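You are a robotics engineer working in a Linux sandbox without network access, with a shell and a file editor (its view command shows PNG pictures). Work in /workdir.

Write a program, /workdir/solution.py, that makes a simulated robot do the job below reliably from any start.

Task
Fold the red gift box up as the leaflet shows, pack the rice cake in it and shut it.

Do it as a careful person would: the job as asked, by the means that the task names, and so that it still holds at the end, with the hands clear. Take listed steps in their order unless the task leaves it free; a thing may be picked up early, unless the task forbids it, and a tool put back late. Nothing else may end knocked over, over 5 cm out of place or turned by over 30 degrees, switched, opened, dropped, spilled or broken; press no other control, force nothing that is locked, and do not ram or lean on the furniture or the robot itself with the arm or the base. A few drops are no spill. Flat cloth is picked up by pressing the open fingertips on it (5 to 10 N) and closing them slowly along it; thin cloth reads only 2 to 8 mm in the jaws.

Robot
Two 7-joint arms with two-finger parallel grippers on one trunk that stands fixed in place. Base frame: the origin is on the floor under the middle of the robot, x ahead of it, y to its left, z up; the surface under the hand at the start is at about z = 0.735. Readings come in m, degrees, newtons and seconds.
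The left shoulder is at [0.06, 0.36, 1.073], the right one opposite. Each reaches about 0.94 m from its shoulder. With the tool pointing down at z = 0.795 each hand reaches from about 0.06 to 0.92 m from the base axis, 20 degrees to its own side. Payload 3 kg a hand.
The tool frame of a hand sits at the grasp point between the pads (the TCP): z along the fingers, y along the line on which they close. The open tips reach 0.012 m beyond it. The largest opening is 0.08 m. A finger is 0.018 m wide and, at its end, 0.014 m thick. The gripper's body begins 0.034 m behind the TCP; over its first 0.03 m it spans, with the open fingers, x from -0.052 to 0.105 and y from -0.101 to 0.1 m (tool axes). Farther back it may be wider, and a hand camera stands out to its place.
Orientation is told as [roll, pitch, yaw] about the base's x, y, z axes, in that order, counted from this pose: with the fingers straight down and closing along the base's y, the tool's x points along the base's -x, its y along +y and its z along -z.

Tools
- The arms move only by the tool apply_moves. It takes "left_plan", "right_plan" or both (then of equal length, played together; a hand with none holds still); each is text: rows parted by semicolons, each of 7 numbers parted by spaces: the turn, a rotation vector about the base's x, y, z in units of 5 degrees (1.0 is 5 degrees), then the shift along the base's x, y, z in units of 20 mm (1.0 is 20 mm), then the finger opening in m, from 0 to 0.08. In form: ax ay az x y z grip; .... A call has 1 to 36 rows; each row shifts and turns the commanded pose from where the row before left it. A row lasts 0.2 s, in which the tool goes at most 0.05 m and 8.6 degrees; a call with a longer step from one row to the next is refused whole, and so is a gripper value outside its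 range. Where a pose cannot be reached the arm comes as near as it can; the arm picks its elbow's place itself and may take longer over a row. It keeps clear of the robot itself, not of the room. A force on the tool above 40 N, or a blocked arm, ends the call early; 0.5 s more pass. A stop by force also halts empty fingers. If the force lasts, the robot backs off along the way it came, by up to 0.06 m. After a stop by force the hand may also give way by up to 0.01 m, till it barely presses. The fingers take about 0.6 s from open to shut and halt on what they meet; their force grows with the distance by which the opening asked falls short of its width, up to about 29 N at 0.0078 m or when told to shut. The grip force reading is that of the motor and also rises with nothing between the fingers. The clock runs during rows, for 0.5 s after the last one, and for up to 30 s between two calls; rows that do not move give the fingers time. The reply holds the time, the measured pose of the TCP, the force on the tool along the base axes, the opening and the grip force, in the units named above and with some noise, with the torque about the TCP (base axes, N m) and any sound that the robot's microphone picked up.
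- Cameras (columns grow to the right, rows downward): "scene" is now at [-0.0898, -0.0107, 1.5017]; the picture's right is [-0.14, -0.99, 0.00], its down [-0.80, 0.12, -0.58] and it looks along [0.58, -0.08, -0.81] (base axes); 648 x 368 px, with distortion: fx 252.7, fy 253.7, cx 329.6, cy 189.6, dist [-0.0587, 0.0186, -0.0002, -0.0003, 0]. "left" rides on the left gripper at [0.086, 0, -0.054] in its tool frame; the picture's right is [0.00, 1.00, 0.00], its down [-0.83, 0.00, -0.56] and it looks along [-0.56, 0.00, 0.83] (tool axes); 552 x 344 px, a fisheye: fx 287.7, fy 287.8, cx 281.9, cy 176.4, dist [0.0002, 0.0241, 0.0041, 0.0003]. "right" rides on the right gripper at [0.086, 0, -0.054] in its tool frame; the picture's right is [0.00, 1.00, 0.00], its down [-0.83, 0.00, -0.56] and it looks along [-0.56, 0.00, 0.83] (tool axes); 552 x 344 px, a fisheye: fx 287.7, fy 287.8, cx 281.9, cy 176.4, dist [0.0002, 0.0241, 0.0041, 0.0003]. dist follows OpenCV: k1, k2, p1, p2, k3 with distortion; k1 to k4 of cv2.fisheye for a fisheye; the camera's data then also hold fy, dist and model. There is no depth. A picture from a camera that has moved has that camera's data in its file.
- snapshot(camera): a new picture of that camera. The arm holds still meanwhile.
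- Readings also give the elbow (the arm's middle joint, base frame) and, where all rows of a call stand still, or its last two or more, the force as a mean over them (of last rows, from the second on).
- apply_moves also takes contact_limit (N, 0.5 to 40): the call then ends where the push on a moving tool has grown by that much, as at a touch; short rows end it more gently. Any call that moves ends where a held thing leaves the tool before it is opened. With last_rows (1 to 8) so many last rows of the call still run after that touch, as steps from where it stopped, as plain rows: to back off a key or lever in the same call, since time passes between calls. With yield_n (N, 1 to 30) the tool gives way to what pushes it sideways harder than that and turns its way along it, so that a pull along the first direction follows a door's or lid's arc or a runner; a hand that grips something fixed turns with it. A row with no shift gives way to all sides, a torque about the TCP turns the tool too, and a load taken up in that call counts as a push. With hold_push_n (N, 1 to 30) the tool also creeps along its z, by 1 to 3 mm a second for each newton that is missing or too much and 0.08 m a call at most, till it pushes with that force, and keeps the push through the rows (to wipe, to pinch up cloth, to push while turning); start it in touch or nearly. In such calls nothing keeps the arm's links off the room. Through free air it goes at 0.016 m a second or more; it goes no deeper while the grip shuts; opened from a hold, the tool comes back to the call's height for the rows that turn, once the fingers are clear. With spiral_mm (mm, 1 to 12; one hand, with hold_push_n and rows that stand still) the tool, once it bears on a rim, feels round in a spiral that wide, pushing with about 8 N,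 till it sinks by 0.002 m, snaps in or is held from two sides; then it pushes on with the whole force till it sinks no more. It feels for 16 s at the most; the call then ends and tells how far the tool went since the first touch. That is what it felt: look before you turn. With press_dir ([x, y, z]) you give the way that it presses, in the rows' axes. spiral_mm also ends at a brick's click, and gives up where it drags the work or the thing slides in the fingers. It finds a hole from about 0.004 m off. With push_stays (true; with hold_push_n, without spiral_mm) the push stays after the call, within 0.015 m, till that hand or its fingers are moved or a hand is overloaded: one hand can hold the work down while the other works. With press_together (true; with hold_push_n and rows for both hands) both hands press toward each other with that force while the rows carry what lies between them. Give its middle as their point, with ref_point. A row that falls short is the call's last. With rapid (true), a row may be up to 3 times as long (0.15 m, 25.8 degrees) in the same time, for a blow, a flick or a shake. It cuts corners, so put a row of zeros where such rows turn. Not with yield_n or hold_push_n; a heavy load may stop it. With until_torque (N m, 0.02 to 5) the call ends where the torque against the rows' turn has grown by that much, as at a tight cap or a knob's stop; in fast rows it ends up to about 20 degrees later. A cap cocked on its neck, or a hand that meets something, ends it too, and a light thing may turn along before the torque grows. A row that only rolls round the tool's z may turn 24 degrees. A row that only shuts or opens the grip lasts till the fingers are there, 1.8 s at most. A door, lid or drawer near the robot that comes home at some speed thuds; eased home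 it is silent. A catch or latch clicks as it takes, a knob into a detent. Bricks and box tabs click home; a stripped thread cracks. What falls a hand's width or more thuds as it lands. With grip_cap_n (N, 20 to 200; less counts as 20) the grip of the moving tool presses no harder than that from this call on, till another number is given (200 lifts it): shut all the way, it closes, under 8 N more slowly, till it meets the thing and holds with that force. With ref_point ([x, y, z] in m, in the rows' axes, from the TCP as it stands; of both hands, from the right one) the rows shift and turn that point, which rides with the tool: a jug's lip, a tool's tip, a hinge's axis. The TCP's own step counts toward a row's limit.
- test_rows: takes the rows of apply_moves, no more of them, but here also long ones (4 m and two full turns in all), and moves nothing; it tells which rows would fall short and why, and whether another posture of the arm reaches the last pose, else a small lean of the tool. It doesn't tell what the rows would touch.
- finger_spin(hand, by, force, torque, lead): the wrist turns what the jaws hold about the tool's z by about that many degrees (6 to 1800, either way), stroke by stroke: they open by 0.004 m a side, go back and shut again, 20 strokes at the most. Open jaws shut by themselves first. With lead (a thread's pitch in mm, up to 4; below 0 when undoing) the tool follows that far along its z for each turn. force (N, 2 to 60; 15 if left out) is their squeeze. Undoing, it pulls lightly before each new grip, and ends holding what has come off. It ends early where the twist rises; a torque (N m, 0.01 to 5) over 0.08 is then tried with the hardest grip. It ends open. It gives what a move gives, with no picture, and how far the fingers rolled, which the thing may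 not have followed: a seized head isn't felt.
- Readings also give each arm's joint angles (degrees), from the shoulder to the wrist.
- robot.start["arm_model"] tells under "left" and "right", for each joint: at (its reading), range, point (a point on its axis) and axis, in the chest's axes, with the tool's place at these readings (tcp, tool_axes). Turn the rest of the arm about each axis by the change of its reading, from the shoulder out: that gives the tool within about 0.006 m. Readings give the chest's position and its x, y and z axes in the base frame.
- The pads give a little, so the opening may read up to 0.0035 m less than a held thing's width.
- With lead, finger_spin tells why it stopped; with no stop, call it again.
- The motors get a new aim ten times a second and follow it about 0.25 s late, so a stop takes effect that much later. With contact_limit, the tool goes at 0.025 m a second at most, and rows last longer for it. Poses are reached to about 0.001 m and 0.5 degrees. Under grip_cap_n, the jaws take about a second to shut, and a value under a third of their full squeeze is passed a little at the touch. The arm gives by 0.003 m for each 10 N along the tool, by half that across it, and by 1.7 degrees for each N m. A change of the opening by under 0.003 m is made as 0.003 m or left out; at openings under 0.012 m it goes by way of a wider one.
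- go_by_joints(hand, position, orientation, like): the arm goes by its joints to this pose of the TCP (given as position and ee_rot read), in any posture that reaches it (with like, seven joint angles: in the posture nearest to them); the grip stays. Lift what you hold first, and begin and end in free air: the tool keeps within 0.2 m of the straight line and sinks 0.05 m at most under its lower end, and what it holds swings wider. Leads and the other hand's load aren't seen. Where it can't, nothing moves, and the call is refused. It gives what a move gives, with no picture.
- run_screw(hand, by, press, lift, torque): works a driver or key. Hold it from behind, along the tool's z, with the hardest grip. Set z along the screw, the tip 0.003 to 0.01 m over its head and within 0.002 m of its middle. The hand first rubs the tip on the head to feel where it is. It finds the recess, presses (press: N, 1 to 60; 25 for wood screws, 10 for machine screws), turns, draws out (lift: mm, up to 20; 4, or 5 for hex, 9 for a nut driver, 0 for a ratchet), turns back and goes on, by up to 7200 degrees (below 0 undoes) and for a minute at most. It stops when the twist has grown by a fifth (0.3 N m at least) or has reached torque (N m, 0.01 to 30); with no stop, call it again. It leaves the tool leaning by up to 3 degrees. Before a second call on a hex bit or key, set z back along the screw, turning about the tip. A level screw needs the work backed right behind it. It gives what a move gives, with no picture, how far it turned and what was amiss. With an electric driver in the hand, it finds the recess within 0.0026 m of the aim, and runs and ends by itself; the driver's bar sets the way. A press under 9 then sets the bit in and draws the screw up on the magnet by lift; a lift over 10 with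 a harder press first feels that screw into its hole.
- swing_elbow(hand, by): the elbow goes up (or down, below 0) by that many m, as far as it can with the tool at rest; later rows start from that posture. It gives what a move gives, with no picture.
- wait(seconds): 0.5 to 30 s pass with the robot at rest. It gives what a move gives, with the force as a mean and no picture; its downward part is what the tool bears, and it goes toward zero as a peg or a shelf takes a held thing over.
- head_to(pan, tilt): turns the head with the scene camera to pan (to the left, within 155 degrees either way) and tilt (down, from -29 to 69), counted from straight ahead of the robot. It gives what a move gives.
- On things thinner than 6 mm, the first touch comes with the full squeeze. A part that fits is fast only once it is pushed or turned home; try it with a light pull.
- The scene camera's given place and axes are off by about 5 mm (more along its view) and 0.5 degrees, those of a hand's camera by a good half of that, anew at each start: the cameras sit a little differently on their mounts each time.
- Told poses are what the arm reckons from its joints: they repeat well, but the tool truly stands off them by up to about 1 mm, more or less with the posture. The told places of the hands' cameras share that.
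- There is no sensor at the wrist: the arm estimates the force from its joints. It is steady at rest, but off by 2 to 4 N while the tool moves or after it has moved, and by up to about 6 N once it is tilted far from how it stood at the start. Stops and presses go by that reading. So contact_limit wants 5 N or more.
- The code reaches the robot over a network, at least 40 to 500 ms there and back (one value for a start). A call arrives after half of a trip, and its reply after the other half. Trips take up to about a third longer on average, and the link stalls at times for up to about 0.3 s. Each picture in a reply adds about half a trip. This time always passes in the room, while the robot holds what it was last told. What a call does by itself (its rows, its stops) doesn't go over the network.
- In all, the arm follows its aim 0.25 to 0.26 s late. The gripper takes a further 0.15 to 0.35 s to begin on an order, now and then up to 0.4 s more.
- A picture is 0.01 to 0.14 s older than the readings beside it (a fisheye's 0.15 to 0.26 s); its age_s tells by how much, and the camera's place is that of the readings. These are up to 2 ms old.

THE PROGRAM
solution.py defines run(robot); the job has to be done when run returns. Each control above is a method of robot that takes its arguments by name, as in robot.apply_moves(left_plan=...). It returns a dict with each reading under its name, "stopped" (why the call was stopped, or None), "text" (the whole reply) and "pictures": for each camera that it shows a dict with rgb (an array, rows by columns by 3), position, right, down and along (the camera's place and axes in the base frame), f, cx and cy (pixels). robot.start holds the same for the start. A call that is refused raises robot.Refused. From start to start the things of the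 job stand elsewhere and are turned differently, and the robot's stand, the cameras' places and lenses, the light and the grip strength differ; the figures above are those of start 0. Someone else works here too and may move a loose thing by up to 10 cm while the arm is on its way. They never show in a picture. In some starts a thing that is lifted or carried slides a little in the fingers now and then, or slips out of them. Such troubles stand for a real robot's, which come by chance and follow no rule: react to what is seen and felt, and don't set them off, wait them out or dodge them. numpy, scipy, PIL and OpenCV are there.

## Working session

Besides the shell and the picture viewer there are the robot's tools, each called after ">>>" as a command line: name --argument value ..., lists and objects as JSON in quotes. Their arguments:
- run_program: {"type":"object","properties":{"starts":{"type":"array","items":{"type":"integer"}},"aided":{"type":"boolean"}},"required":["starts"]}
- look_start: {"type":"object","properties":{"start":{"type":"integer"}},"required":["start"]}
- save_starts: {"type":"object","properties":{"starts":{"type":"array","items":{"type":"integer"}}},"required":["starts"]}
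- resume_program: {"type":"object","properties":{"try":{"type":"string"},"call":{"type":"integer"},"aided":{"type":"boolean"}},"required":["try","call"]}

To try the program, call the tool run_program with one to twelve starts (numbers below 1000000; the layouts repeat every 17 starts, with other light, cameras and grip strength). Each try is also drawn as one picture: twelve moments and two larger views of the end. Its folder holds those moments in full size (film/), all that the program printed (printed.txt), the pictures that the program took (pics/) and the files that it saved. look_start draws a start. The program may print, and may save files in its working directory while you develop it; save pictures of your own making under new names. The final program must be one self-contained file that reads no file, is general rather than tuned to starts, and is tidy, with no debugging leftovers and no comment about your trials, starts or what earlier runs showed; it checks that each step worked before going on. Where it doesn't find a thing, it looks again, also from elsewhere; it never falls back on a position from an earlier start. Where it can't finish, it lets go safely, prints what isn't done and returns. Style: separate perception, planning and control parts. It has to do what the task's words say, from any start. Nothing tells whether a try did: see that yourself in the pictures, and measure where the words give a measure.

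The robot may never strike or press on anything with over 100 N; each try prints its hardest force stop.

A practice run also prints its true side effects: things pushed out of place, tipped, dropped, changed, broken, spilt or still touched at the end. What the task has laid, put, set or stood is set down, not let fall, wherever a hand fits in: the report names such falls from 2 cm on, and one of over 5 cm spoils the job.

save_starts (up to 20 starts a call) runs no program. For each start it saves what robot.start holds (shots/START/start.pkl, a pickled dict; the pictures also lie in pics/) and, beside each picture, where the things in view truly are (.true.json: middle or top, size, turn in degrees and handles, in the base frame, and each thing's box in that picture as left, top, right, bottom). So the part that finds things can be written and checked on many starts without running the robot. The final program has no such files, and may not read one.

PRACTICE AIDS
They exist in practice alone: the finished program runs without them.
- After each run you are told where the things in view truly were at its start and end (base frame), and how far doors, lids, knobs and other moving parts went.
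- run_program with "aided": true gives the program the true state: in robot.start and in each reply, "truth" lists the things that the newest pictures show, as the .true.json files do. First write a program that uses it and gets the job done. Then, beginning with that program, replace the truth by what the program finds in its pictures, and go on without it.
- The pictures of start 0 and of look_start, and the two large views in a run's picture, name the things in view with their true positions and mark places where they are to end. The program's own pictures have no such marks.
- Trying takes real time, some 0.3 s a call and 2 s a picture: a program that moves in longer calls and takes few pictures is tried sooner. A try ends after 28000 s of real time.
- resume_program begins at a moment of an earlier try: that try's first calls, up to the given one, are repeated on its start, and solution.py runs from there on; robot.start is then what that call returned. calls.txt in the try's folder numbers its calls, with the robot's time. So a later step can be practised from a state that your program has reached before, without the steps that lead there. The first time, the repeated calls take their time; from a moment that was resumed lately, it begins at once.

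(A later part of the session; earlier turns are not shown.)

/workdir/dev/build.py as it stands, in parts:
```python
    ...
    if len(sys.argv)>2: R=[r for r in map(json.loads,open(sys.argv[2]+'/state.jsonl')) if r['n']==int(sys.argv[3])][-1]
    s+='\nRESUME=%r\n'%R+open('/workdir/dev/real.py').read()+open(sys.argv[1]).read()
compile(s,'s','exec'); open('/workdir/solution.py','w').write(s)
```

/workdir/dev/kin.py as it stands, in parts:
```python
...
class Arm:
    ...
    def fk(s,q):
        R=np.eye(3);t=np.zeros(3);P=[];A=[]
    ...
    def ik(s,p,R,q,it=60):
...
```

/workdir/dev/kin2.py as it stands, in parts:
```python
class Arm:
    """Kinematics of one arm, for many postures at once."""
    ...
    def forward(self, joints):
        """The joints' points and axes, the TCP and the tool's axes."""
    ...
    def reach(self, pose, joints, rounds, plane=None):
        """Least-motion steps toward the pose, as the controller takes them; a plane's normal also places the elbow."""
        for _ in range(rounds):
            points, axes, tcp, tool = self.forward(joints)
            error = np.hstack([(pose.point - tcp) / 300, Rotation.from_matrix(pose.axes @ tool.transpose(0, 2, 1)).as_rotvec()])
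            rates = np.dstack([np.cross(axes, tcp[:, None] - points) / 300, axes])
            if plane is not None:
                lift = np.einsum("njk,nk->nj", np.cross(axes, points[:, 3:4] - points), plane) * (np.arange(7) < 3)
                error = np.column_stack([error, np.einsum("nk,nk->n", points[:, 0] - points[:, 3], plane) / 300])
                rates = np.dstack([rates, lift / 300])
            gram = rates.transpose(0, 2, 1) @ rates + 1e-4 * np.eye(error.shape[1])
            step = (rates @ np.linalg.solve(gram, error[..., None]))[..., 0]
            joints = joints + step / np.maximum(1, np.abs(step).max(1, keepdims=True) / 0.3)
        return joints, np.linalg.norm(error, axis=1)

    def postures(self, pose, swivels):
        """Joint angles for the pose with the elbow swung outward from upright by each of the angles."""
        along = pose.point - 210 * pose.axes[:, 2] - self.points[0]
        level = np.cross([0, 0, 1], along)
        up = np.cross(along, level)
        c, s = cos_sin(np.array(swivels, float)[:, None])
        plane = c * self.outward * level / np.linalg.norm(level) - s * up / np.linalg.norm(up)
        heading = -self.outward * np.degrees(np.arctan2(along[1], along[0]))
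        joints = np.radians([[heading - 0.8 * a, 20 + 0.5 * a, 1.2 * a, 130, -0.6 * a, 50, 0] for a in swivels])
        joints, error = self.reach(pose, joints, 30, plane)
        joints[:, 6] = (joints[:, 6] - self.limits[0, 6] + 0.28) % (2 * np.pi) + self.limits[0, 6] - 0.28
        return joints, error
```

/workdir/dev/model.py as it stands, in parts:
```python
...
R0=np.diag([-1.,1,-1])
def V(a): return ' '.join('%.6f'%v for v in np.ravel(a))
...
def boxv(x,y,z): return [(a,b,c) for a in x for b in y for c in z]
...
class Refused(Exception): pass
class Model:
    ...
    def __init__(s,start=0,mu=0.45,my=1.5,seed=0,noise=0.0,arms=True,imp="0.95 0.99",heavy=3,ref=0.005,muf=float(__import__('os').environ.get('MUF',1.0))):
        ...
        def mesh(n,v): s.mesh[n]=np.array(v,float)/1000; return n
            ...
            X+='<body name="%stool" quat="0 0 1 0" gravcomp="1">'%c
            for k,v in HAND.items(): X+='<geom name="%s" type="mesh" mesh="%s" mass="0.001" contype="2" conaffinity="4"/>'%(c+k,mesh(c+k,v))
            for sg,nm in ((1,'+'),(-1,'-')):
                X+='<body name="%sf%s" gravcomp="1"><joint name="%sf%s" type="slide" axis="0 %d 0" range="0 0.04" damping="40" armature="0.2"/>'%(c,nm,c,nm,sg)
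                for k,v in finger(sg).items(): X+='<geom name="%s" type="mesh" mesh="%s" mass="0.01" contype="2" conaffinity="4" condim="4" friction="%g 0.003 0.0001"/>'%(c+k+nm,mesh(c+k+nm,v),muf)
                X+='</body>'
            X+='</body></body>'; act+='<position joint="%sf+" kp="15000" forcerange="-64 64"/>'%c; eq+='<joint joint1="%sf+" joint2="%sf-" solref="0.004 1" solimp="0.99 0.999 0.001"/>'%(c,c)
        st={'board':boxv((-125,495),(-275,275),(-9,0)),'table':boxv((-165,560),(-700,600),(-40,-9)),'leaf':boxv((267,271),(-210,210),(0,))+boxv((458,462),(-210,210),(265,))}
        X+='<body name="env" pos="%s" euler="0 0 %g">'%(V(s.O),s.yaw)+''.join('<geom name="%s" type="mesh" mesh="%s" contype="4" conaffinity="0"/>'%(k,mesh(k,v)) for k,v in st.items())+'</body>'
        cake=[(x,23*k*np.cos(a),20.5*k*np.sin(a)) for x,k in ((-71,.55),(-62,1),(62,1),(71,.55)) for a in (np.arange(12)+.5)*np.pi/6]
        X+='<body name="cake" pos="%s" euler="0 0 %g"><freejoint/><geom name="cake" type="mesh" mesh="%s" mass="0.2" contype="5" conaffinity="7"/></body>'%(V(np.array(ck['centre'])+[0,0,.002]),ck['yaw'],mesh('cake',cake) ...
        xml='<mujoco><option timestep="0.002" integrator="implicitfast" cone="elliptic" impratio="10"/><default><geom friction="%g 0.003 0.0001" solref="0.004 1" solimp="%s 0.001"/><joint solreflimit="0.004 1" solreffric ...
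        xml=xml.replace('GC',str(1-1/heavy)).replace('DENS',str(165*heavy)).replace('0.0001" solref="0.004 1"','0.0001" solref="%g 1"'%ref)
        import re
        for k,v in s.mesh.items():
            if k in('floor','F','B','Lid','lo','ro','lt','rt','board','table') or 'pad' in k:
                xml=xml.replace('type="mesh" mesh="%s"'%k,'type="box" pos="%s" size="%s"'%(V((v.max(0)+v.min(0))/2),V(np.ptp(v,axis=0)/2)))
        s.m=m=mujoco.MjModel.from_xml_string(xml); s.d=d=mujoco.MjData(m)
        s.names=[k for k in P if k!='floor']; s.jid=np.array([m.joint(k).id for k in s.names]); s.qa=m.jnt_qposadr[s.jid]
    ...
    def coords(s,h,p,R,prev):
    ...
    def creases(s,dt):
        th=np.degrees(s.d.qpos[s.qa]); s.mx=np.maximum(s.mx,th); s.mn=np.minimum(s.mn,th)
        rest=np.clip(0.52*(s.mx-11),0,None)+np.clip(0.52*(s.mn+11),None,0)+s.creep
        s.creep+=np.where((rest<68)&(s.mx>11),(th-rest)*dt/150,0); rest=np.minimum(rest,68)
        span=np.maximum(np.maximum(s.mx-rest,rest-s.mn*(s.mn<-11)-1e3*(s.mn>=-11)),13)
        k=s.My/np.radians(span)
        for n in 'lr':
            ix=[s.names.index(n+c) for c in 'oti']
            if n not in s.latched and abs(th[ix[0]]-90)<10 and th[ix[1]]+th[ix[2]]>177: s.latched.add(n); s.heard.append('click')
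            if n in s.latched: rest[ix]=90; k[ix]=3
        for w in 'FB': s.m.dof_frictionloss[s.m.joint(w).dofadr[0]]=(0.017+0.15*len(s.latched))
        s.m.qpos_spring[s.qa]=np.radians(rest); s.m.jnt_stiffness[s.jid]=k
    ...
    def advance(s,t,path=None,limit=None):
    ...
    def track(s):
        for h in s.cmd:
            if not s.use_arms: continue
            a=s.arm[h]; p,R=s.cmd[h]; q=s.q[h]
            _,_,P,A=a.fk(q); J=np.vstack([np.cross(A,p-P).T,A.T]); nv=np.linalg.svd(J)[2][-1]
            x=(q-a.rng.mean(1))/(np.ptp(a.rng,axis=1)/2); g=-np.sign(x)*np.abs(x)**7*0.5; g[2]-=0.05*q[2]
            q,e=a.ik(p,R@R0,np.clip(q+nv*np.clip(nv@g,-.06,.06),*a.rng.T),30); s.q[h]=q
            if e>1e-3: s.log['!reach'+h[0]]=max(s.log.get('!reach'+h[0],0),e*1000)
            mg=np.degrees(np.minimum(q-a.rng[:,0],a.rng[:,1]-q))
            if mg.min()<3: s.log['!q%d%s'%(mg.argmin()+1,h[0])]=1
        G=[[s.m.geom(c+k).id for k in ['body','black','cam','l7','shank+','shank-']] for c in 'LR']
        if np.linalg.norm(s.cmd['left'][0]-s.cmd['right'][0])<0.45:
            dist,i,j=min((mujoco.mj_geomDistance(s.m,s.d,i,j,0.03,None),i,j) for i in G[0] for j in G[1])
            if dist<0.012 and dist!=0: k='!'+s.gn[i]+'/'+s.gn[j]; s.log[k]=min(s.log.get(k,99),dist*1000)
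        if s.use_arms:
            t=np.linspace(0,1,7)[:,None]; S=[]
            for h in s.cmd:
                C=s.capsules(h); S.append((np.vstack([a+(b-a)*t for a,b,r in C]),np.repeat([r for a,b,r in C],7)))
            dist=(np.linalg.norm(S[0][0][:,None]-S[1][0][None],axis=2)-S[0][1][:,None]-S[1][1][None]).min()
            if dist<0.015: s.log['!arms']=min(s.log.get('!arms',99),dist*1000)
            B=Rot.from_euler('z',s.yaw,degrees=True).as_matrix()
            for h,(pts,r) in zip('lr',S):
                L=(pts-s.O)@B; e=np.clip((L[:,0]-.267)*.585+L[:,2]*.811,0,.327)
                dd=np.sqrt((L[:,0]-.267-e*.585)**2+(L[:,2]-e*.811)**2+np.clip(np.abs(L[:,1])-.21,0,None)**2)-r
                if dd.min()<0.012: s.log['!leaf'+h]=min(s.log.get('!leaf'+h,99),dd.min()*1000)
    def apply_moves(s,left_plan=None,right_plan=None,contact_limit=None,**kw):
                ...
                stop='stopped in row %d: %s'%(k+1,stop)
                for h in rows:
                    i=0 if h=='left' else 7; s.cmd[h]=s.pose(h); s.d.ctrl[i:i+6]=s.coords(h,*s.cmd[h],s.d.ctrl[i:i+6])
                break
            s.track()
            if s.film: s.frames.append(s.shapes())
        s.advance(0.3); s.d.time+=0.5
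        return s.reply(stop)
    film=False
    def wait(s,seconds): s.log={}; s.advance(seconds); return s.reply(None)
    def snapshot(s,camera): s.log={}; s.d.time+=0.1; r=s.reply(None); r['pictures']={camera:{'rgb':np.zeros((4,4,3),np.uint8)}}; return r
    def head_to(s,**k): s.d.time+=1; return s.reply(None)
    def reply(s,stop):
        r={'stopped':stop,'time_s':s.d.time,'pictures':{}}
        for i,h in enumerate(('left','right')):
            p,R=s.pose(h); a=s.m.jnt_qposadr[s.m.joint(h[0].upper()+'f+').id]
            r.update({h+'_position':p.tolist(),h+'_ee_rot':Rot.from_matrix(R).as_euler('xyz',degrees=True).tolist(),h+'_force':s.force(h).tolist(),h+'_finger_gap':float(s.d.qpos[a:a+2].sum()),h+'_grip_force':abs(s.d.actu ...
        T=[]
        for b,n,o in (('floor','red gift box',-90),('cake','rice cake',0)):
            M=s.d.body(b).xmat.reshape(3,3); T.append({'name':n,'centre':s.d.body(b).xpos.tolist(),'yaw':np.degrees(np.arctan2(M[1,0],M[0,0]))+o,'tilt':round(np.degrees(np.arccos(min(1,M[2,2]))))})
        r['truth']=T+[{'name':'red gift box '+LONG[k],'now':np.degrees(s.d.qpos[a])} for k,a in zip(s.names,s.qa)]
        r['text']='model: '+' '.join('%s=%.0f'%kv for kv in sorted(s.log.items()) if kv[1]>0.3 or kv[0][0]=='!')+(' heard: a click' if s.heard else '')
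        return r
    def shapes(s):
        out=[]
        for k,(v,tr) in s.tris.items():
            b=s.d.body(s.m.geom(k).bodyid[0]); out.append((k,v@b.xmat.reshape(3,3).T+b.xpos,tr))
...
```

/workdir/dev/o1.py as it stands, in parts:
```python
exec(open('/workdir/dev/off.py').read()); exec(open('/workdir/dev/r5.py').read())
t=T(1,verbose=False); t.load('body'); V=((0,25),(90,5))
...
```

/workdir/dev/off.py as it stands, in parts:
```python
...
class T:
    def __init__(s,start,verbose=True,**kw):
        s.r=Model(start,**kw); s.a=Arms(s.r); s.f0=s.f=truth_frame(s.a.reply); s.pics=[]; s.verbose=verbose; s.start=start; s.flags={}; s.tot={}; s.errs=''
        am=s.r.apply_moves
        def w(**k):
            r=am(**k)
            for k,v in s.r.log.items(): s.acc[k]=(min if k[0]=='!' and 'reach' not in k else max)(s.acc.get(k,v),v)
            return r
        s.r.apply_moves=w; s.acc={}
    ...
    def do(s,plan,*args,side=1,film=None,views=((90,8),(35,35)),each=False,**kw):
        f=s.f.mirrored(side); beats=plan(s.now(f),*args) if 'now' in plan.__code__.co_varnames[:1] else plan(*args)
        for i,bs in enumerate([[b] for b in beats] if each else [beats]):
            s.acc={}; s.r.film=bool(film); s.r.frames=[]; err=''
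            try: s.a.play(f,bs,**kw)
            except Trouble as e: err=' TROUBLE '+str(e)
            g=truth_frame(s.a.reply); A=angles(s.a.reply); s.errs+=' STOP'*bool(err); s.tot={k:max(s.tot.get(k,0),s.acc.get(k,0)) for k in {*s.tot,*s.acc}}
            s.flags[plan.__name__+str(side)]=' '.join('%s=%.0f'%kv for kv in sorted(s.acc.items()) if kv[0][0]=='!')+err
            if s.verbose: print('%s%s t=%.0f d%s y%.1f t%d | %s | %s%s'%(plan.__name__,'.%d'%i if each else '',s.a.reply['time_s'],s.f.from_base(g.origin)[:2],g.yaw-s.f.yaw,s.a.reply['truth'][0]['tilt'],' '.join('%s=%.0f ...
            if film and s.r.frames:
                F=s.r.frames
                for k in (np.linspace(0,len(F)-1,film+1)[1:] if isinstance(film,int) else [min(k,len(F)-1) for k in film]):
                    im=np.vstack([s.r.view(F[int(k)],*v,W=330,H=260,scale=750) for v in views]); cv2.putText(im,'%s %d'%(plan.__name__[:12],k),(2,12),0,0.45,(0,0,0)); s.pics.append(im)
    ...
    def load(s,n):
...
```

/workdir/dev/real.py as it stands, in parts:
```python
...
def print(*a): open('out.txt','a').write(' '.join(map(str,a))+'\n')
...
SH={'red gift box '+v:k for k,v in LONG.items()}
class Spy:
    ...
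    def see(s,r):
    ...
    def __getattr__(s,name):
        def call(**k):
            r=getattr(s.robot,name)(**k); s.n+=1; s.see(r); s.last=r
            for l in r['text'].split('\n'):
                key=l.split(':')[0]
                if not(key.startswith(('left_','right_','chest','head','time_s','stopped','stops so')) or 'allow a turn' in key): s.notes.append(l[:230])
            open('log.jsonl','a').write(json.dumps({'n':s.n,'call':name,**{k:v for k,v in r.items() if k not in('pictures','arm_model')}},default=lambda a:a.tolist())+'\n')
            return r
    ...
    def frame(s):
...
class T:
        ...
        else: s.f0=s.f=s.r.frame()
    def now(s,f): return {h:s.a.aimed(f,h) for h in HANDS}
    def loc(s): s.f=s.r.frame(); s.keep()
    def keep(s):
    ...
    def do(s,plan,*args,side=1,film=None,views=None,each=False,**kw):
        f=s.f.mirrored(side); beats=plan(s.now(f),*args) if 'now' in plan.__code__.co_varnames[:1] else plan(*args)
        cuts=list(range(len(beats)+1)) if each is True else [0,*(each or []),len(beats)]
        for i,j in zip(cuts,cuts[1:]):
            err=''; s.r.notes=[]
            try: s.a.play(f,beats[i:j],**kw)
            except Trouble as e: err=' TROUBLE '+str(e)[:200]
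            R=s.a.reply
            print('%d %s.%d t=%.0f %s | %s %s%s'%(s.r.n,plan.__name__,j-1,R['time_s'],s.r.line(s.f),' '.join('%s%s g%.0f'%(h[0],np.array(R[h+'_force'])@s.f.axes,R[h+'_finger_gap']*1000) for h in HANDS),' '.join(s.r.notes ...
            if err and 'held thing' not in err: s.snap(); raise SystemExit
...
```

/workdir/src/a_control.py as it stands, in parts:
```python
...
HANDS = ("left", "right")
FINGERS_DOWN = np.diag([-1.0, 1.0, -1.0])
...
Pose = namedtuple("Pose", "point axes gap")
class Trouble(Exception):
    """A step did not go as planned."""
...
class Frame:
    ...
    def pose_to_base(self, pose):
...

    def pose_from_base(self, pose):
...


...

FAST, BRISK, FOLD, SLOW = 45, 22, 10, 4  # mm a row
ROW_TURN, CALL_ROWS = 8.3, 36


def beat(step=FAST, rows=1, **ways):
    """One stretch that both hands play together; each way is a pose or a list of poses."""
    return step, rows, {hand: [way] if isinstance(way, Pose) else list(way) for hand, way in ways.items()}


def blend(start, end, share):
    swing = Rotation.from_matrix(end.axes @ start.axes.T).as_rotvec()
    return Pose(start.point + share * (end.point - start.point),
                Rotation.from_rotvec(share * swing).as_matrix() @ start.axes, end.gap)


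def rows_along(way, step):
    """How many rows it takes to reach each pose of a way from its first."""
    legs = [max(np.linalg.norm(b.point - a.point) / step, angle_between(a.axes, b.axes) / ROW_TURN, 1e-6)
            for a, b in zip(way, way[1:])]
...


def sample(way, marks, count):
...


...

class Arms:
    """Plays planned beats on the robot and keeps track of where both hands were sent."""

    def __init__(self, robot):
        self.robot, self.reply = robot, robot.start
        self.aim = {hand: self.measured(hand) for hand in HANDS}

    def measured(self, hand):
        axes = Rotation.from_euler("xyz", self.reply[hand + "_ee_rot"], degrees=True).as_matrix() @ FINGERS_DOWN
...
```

```bash
cd /workdir
cp src/c_plan.py dev/c_plan_old2.py; cp src/a_control.py dev/a_control_old2.py
python3 - <<'E'
s=open('src/a_control.py').read()
head,rest=s.split('FAST, BRISK, FOLD, SLOW',1)
mid=rest[rest.index('def blend'):rest.index('class Arms')]
new=head+'''FAST, BRISK, FOLD, SLOW = 45, 22, 10, 4  # mm a row
ROW_TURN, CALL_ROWS = 8.3, 36
SWIVELS = np.arange(0, 81, 10)

Beat = namedtuple("Beat", "step rows ways free")


def beat(step=FAST, rows=1, **ways):
    """One stretch that both hands play together; each way is a pose or a list of poses."""
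    return Beat(step, rows, {hand: [way] if isinstance(way, Pose) else list(way) for hand, way in ways.items()}, False)


def fly(**ways):
    """A first beat through free air, on which an arm may take up another posture."""
    return beat(**ways)._replace(free=True)


'''+mid+open('dev/kin2.py').read()+'''
    def ease(self, joints, poses):
        """How well each posture follows the poses. From 1 on, it is clear of limits, wrist flips and the other arm's side."""
        low, high = self.limits.copy()
        low[5], worst = 0, np.full(len(joints), np.inf)
        for pose in poses:
            before, (joints, error) = joints, self.reach(pose, joints, 3)
            points = self.forward(joints)[0]
            level = np.cross([0, 0, 1], points[:, 4] - points[:, 0])
            elbow_out = self.outward * np.einsum("nk,nk->n", points[:, 3] - points[:, 0], level) / np.linalg.norm(level, axis=1)
            worst = np.min([worst, np.degrees(np.minimum(joints - low, high - joints)).min(1) / 12, 3 - error / 0.004,
                            3.2 - np.degrees(np.abs(joints - before)).max(1) / 10, 1 + elbow_out / 100], axis=0)
        return worst


class Arms:
    """Plays planned beats on the robot and keeps track of where both hands were sent."""

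    def __init__(self, robot):
        self.robot, self.reply = robot, robot.start
        self.arm = {hand: Arm(robot.start, hand) for hand in HANDS}
        self.aim = {hand: self.measured(hand) for hand in HANDS}
        self.heard = ""

    def measured(self, hand):
        axes = Rotation.from_euler("xyz", self.reply[hand + "_ee_rot"], degrees=True).as_matrix() @ FINGERS_DOWN
        gap = float(np.clip(self.reply[hand + "_finger_gap"] * 1000, 0, 80))
        return Pose(np.array(self.reply[hand + "_position"]) * 1000, axes, gap)

    def aimed(self, frame):
        return {hand: frame.pose_from_base(self.aim[frame.hand(hand)]) for hand in HANDS}

    def tracks(self, frame, beats, start):
        """The pose of each hand after every row, beginning with the one it starts from."""
        tracks = {hand: [start[hand]] for hand in HANDS}
        for step, least, ways, _ in beats:
            ways = {frame.hand(hand): [tracks[frame.hand(hand)][-1]] + [frame.pose_to_base(pose) for pose in way]
                    for hand, way in ways.items()}
            marks = {hand: rows_along(way, step) for hand, way in ways.items()}
            count = max([least] + [int(np.ceil(mark[-1] - 0.01)) for mark in marks.values()])
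            for hand, track in tracks.items():
                track += sample(ways[hand], marks[hand], count) if hand in ways else [track[-1]] * count
        return tracks

    def play(self, frame, beats, later=(), **options):
        """Later beats are not played, but the postures are chosen to suit them too."""
        for name in beats[0].ways if beats[0].free else ():
            beats = self.settle_posture(frame, name, beats, list(later))
        tracks = self.tracks(frame, beats, self.aim)
        for first in range(0, len(tracks["left"]) - 1, CALL_ROWS):
            parts = {hand: track[first:first + CALL_ROWS + 1] for hand, track in tracks.items()}
            moving = [hand for hand, part in parts.items() if part[-1] is not part[0]] or HANDS
            plans = {hand + "_plan": ";".join(map(row_text, parts[hand], parts[hand][1:])) for hand in moving}
            self.reply = self.robot.apply_moves(**plans, **options)
            self.aim = {hand: part[-1] for hand, part in parts.items()}
            if self.reply["stopped"] or "out of reach" in self.reply["text"]:
                self.aim = {hand: self.measured(hand)._replace(gap=self.aim[hand].gap) for hand in HANDS}
                raise Trouble(self.reply["stopped"] or "a hand fell short")

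    def settle_posture(self, frame, name, beats, later):
        """If the arm stands badly for the beats, it changes posture high up on its own side. Gives the beats to play then."""
        def aloft(pose):
            own = 1 if name == "left" else -1
            return pose._replace(point=np.array([pose.point[0], own * max(own * pose.point[1], 200), max(pose.point[2], 240)]))
        hand, arrival = frame.hand(name), beats[0].ways[name][-1]
        arm, joints = self.arm[hand], np.radians([self.reply[hand + "_joint angles"]])
        present = arm.ease(joints, self.tracks(frame, beats + later, self.aim)[hand][1:])[0]
        if present >= 1:
            return beats
        direct = [beats[0]._replace(ways={**beats[0].ways, name: [arrival]})] + beats[1:]
        gate = frame.pose_to_base(aloft(arrival))
        postures = arm.postures(gate, SWIVELS)
        ease = arm.ease(postures, self.tracks(frame, direct + later, {**self.aim, hand: gate})[hand])
        if ease.max() < present + 0.3:
            return beats
        self.play(frame, [beat(**{name: aloft(self.aimed(frame)[name])._replace(gap=gate.gap)})])
        angles = Rotation.from_matrix(gate.axes @ FINGERS_DOWN).as_euler("xyz", degrees=True)
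        self.reply = self.robot.go_by_joints(hand=hand, position=list(gate.point / 1000), orientation=list(angles),
                                             like=list(np.degrees(postures[ease.argmax()])))
        self.aim[hand] = gate
        return direct
'''
new=new.replace("joints, error = self.reach(pose, joints, 30, plane)","joints = self.reach(pose, joints, 30, plane)[0]").replace("- 0.28\n        return joints, error","- 0.28\n        return joints")
open('src/a_control.py','w').write(new)

m=open('dev/model.py').read()
a=m.index("        th=np.degrees(s.d.qpos[s.qa]); s.mx="); b=m.index("        for n in 'lr':\n            ix")
m=m[:a]+'''        th=np.degrees(s.d.qpos[s.qa]); s.mx=np.maximum(s.mx,np.abs(th)); r=s.creep
        r=np.where(th>11,np.maximum(r,np.minimum(0.52*(th-11),68)),r); r=np.where(th<-11,np.minimum(r,0.52*(th+11)),r)
        r=np.where(r>0,np.minimum(r,th+24),np.maximum(r,np.minimum(th-24,0))); s.creep=r; rest=r.copy()
        d0=np.maximum(11,0.5*(0.48*s.mx+6)); dl=np.abs(th-r)+1e-3
        k=s.My*np.tanh(dl/d0)/np.radians(dl)
'''+m[b:]
a=m.index("            _,_,P,A=a.fk(q); J="); b=m.index("            if e>1e-3: s.log['!reach'")
m=m[:a]+"            q,e=a.ik(p,R@R0,q,30); s.q[h]=q\n"+m[b:]
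m=m.replace('''<geom name="cake" type="mesh" mesh="%s" mass="0.2" contype="5" conaffinity="7"/></body>'%(V(np.array(ck['centre'])+[0,0,.002]),ck['yaw'],mesh('cake',cake))''',
 '''<geom name="cake" type="mesh" mesh="%s" mass="0.28" contype="1" conaffinity="1"/><geom name="core" type="mesh" mesh="%s" mass="0.001" contype="4" conaffinity="0"/></body>'%(V(np.array(ck['centre'])+[0,0,.002]),ck['yaw'],mesh('cake',cake),mesh('core',boxv((-70,70),(-18.5,18.5),(-9,9))+boxv((-70,70),(-8,8),(-19,19))))''')
m=m.replace('''mesh="%s" contype="4" conaffinity="0"/>'%(k,mesh(k,v)) for k,v in st.items()''','''mesh="%s" contype="5" conaffinity="0"/>'%(k,mesh(k,v)) for k,v in st.items()''')
m=m.replace("    film=False\n",'''    film=False
    def go_by_joints(s,hand,position,orientation,like):
        s.log={}; a=s.arm[hand]; q0=s.q[hand]; i=0 if hand=='left' else 7
        q1,e=a.ik(np.array(position),Rot.from_euler('xyz',orientation,degrees=True).as_matrix()@R0,np.radians(like))
        if e>1e-3: raise Refused('no posture')
        for w in np.linspace(0,1,13)[1:]:
            q=q0+w*(q1-q0); p,R,_,_=a.fk(q); s.cmd[hand]=(p,R@R0); s.q[hand]=q
            s.advance(0.2,{hand:(s.d.ctrl[i:i+6].copy(),s.coords(hand,*s.cmd[hand],s.d.ctrl[i:i+6]),s.gap[hand])}); s.track()
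        s.advance(0.3); s.d.time+=0.6; s.log['HOP'+hand[0]]=1
        return s.reply(None)
''')
open('dev/model.py','w').write(m)

o=open('dev/off.py').read()
a=o.index("        am=s.r.apply_moves"); b=o.index("    def loc(s)")
o=o[:a]+'''        def wrap(am):
            def w(**k):
                r=am(**k)
                for k,v in s.r.log.items(): s.acc[k]=(min if k[0]=='!' and 'reach' not in k else max)(s.acc.get(k,v),v)
                return r
            return w
        s.r.apply_moves=wrap(s.r.apply_moves); s.r.go_by_joints=wrap(s.r.go_by_joints); s.acc={}
    def now(s,f): return s.a.aimed(f)
    def angles(s): return angles(s.a.reply)
    def cake(s): return [t for t in s.a.reply['truth'] if t['name']=='rice cake'][0]
'''+o[b:]
o=o.replace("for i,bs in enumerate([[b] for b in beats] if each else [beats]):","cuts=list(range(len(beats)+1)) if each is True else [0,*(each or []),len(beats)]\n        for i,j in zip(cuts,cuts[1:]):\n            bs=beats[i:j]")
o=o.replace("try: s.a.play(f,bs,**kw)","try: s.a.play(f,bs,**{**kw,'later':beats[j:]+list(kw.get('later',[]))})")
o=o.replace("if kv[0][0]=='!')+err","if kv[0][0] in '!H')+err")
o=o.replace("' '.join('%s=%.0f'%kv for kv in sorted(s.acc.items()) if kv[1]>0.3 or kv[0][0]=='!')","' '.join('%s=%.0f'%kv for kv in sorted(s.acc.items()) if kv[0][0] in '!H' or kv[1]>0.5 and (re.search('[LR](tip|sha|bod|bla|cam|sta|l7)|cake',kv[0]) or kv[1]>6) and not(kv[0] in was and abs(was[kv[0]]-kv[1])<5 and kv[1]>1))")
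o=o.replace("s.acc={}; s.r.film=bool(film)","was=s.acc; A0=angles(s.a.reply); s.acc={}; s.r.film=bool(film)").replace("for kv in A.items() if abs(kv[1])>2.5)","for kv in A.items() if abs(kv[1]-A0[kv[0]])>1.5)")
open('dev/off.py','w').write(o)

r=open('dev/real.py').read()
r=r.replace("def now(s,f): return {h:s.a.aimed(f,h) for h in HANDS}","def now(s,f): return s.a.aimed(f)\n    def angles(s): return {SH[k]:t['now'] for k,t in s.r.things.items() if k in SH}\n    def cake(s): return s.r.things['rice cake']")
r=r.replace("try: s.a.play(f,beats[i:j],**kw)","try: s.a.play(f,beats[i:j],**{**kw,'later':beats[j:]+list(kw.get('later',[]))})")
r=r.replace("s.n+=1; s.see(r); s.last=r","s.n+=1; s.see(r); s.last=r; s.notes+=['HOP']*(name=='go_by_joints')")
open('dev/real.py','w').write(r)
E
python3 - <<'E'
import json,numpy as np
for s in range(17):
    th={}
    for c in ('scene','left','right'):
        for t in json.load(open('/workdir/shots/%d/pics/000_%s.true.json'%(s,c)))['things']: th[t['name']]=t
    b=th['red gift box'];c=th['rice cake'];y=b['yaw']+90;a=np.radians(y);R=np.array([[np.cos(a),np.sin(a)],[-np.sin(a),np.cos(a)]])
    f=lambda t:np.round(R@(np.array(t['centre'][:2])-b['centre'][:2])*1000)
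    print(s,b['centre'],y,'cake',f(c),(c['yaw']-y+90)%180-90,c['centre'][2],c['size'],'board',f(th['gift box work board']))
E
```

```text
0 [0.386, -0.192, 0.745] 1.0 cake [107. 272.] -4.0 0.765 [0.142, 0.046, 0.041] board [185.   1.]
1 [0.425, -0.085, 0.745] -1.0 cake [133. 314.] 51.0 0.761 [0.142, 0.046, 0.041] board [185.   1.]
2 [0.37, -0.021, 0.745] 0.0 cake [176. 274.] 41.0 0.765 [0.142, 0.046, 0.041] board [185.   1.]Traceback (most recent call last):
  File "<stdin>", line 8, in <module>
KeyError: 'gift box work board'
```

```bash
cd /workdir && ls && wc -l src/*.py dev/*.py
```

```text
dev
pics
runs
shots
solution.py
src
start0
   246 src/a_control.py
   286 src/c_plan.py
   146 dev/a_control_old2.py
     8 dev/build.py
   179 dev/c_plan_old.py
   286 dev/c_plan_old2.py
    18 dev/e10.py
    31 dev/e11.py
    23 dev/e12.py
    22 dev/e13.py
    14 dev/e14.py
    11 dev/e15.py
    12 dev/e2.py
    22 dev/e3.py
    15 dev/e4.py
    21 dev/e5.py
     7 dev/e6.py
    31 dev/e7.py
    29 dev/e8.py
    23 dev/e9.py
     5 dev/go.py
    26 dev/k1.py
     6 dev/k2.py
    38 dev/kin.py
    52 dev/kin2.py
    90 dev/lib.py
   236 dev/model.py
    14 dev/mont.py
     3 dev/o1.py
     8 dev/o2.py
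    60 dev/off.py
    42 dev/p1.py
   110 dev/p2.py
     7 dev/r1.py
    19 dev/r2.py
    19 dev/r3.py
    16 dev/r4.py
    24 dev/r5.py
    28 dev/r6.py
    45 dev/r7.py
    83 dev/r8.py
    58 dev/real.py
    30 dev/rect.py
    31 dev/replay.py
    38 dev/s1.py
    18 dev/t1.py
    17 dev/t2.py
    19 dev/t3.py
  2572 total
```

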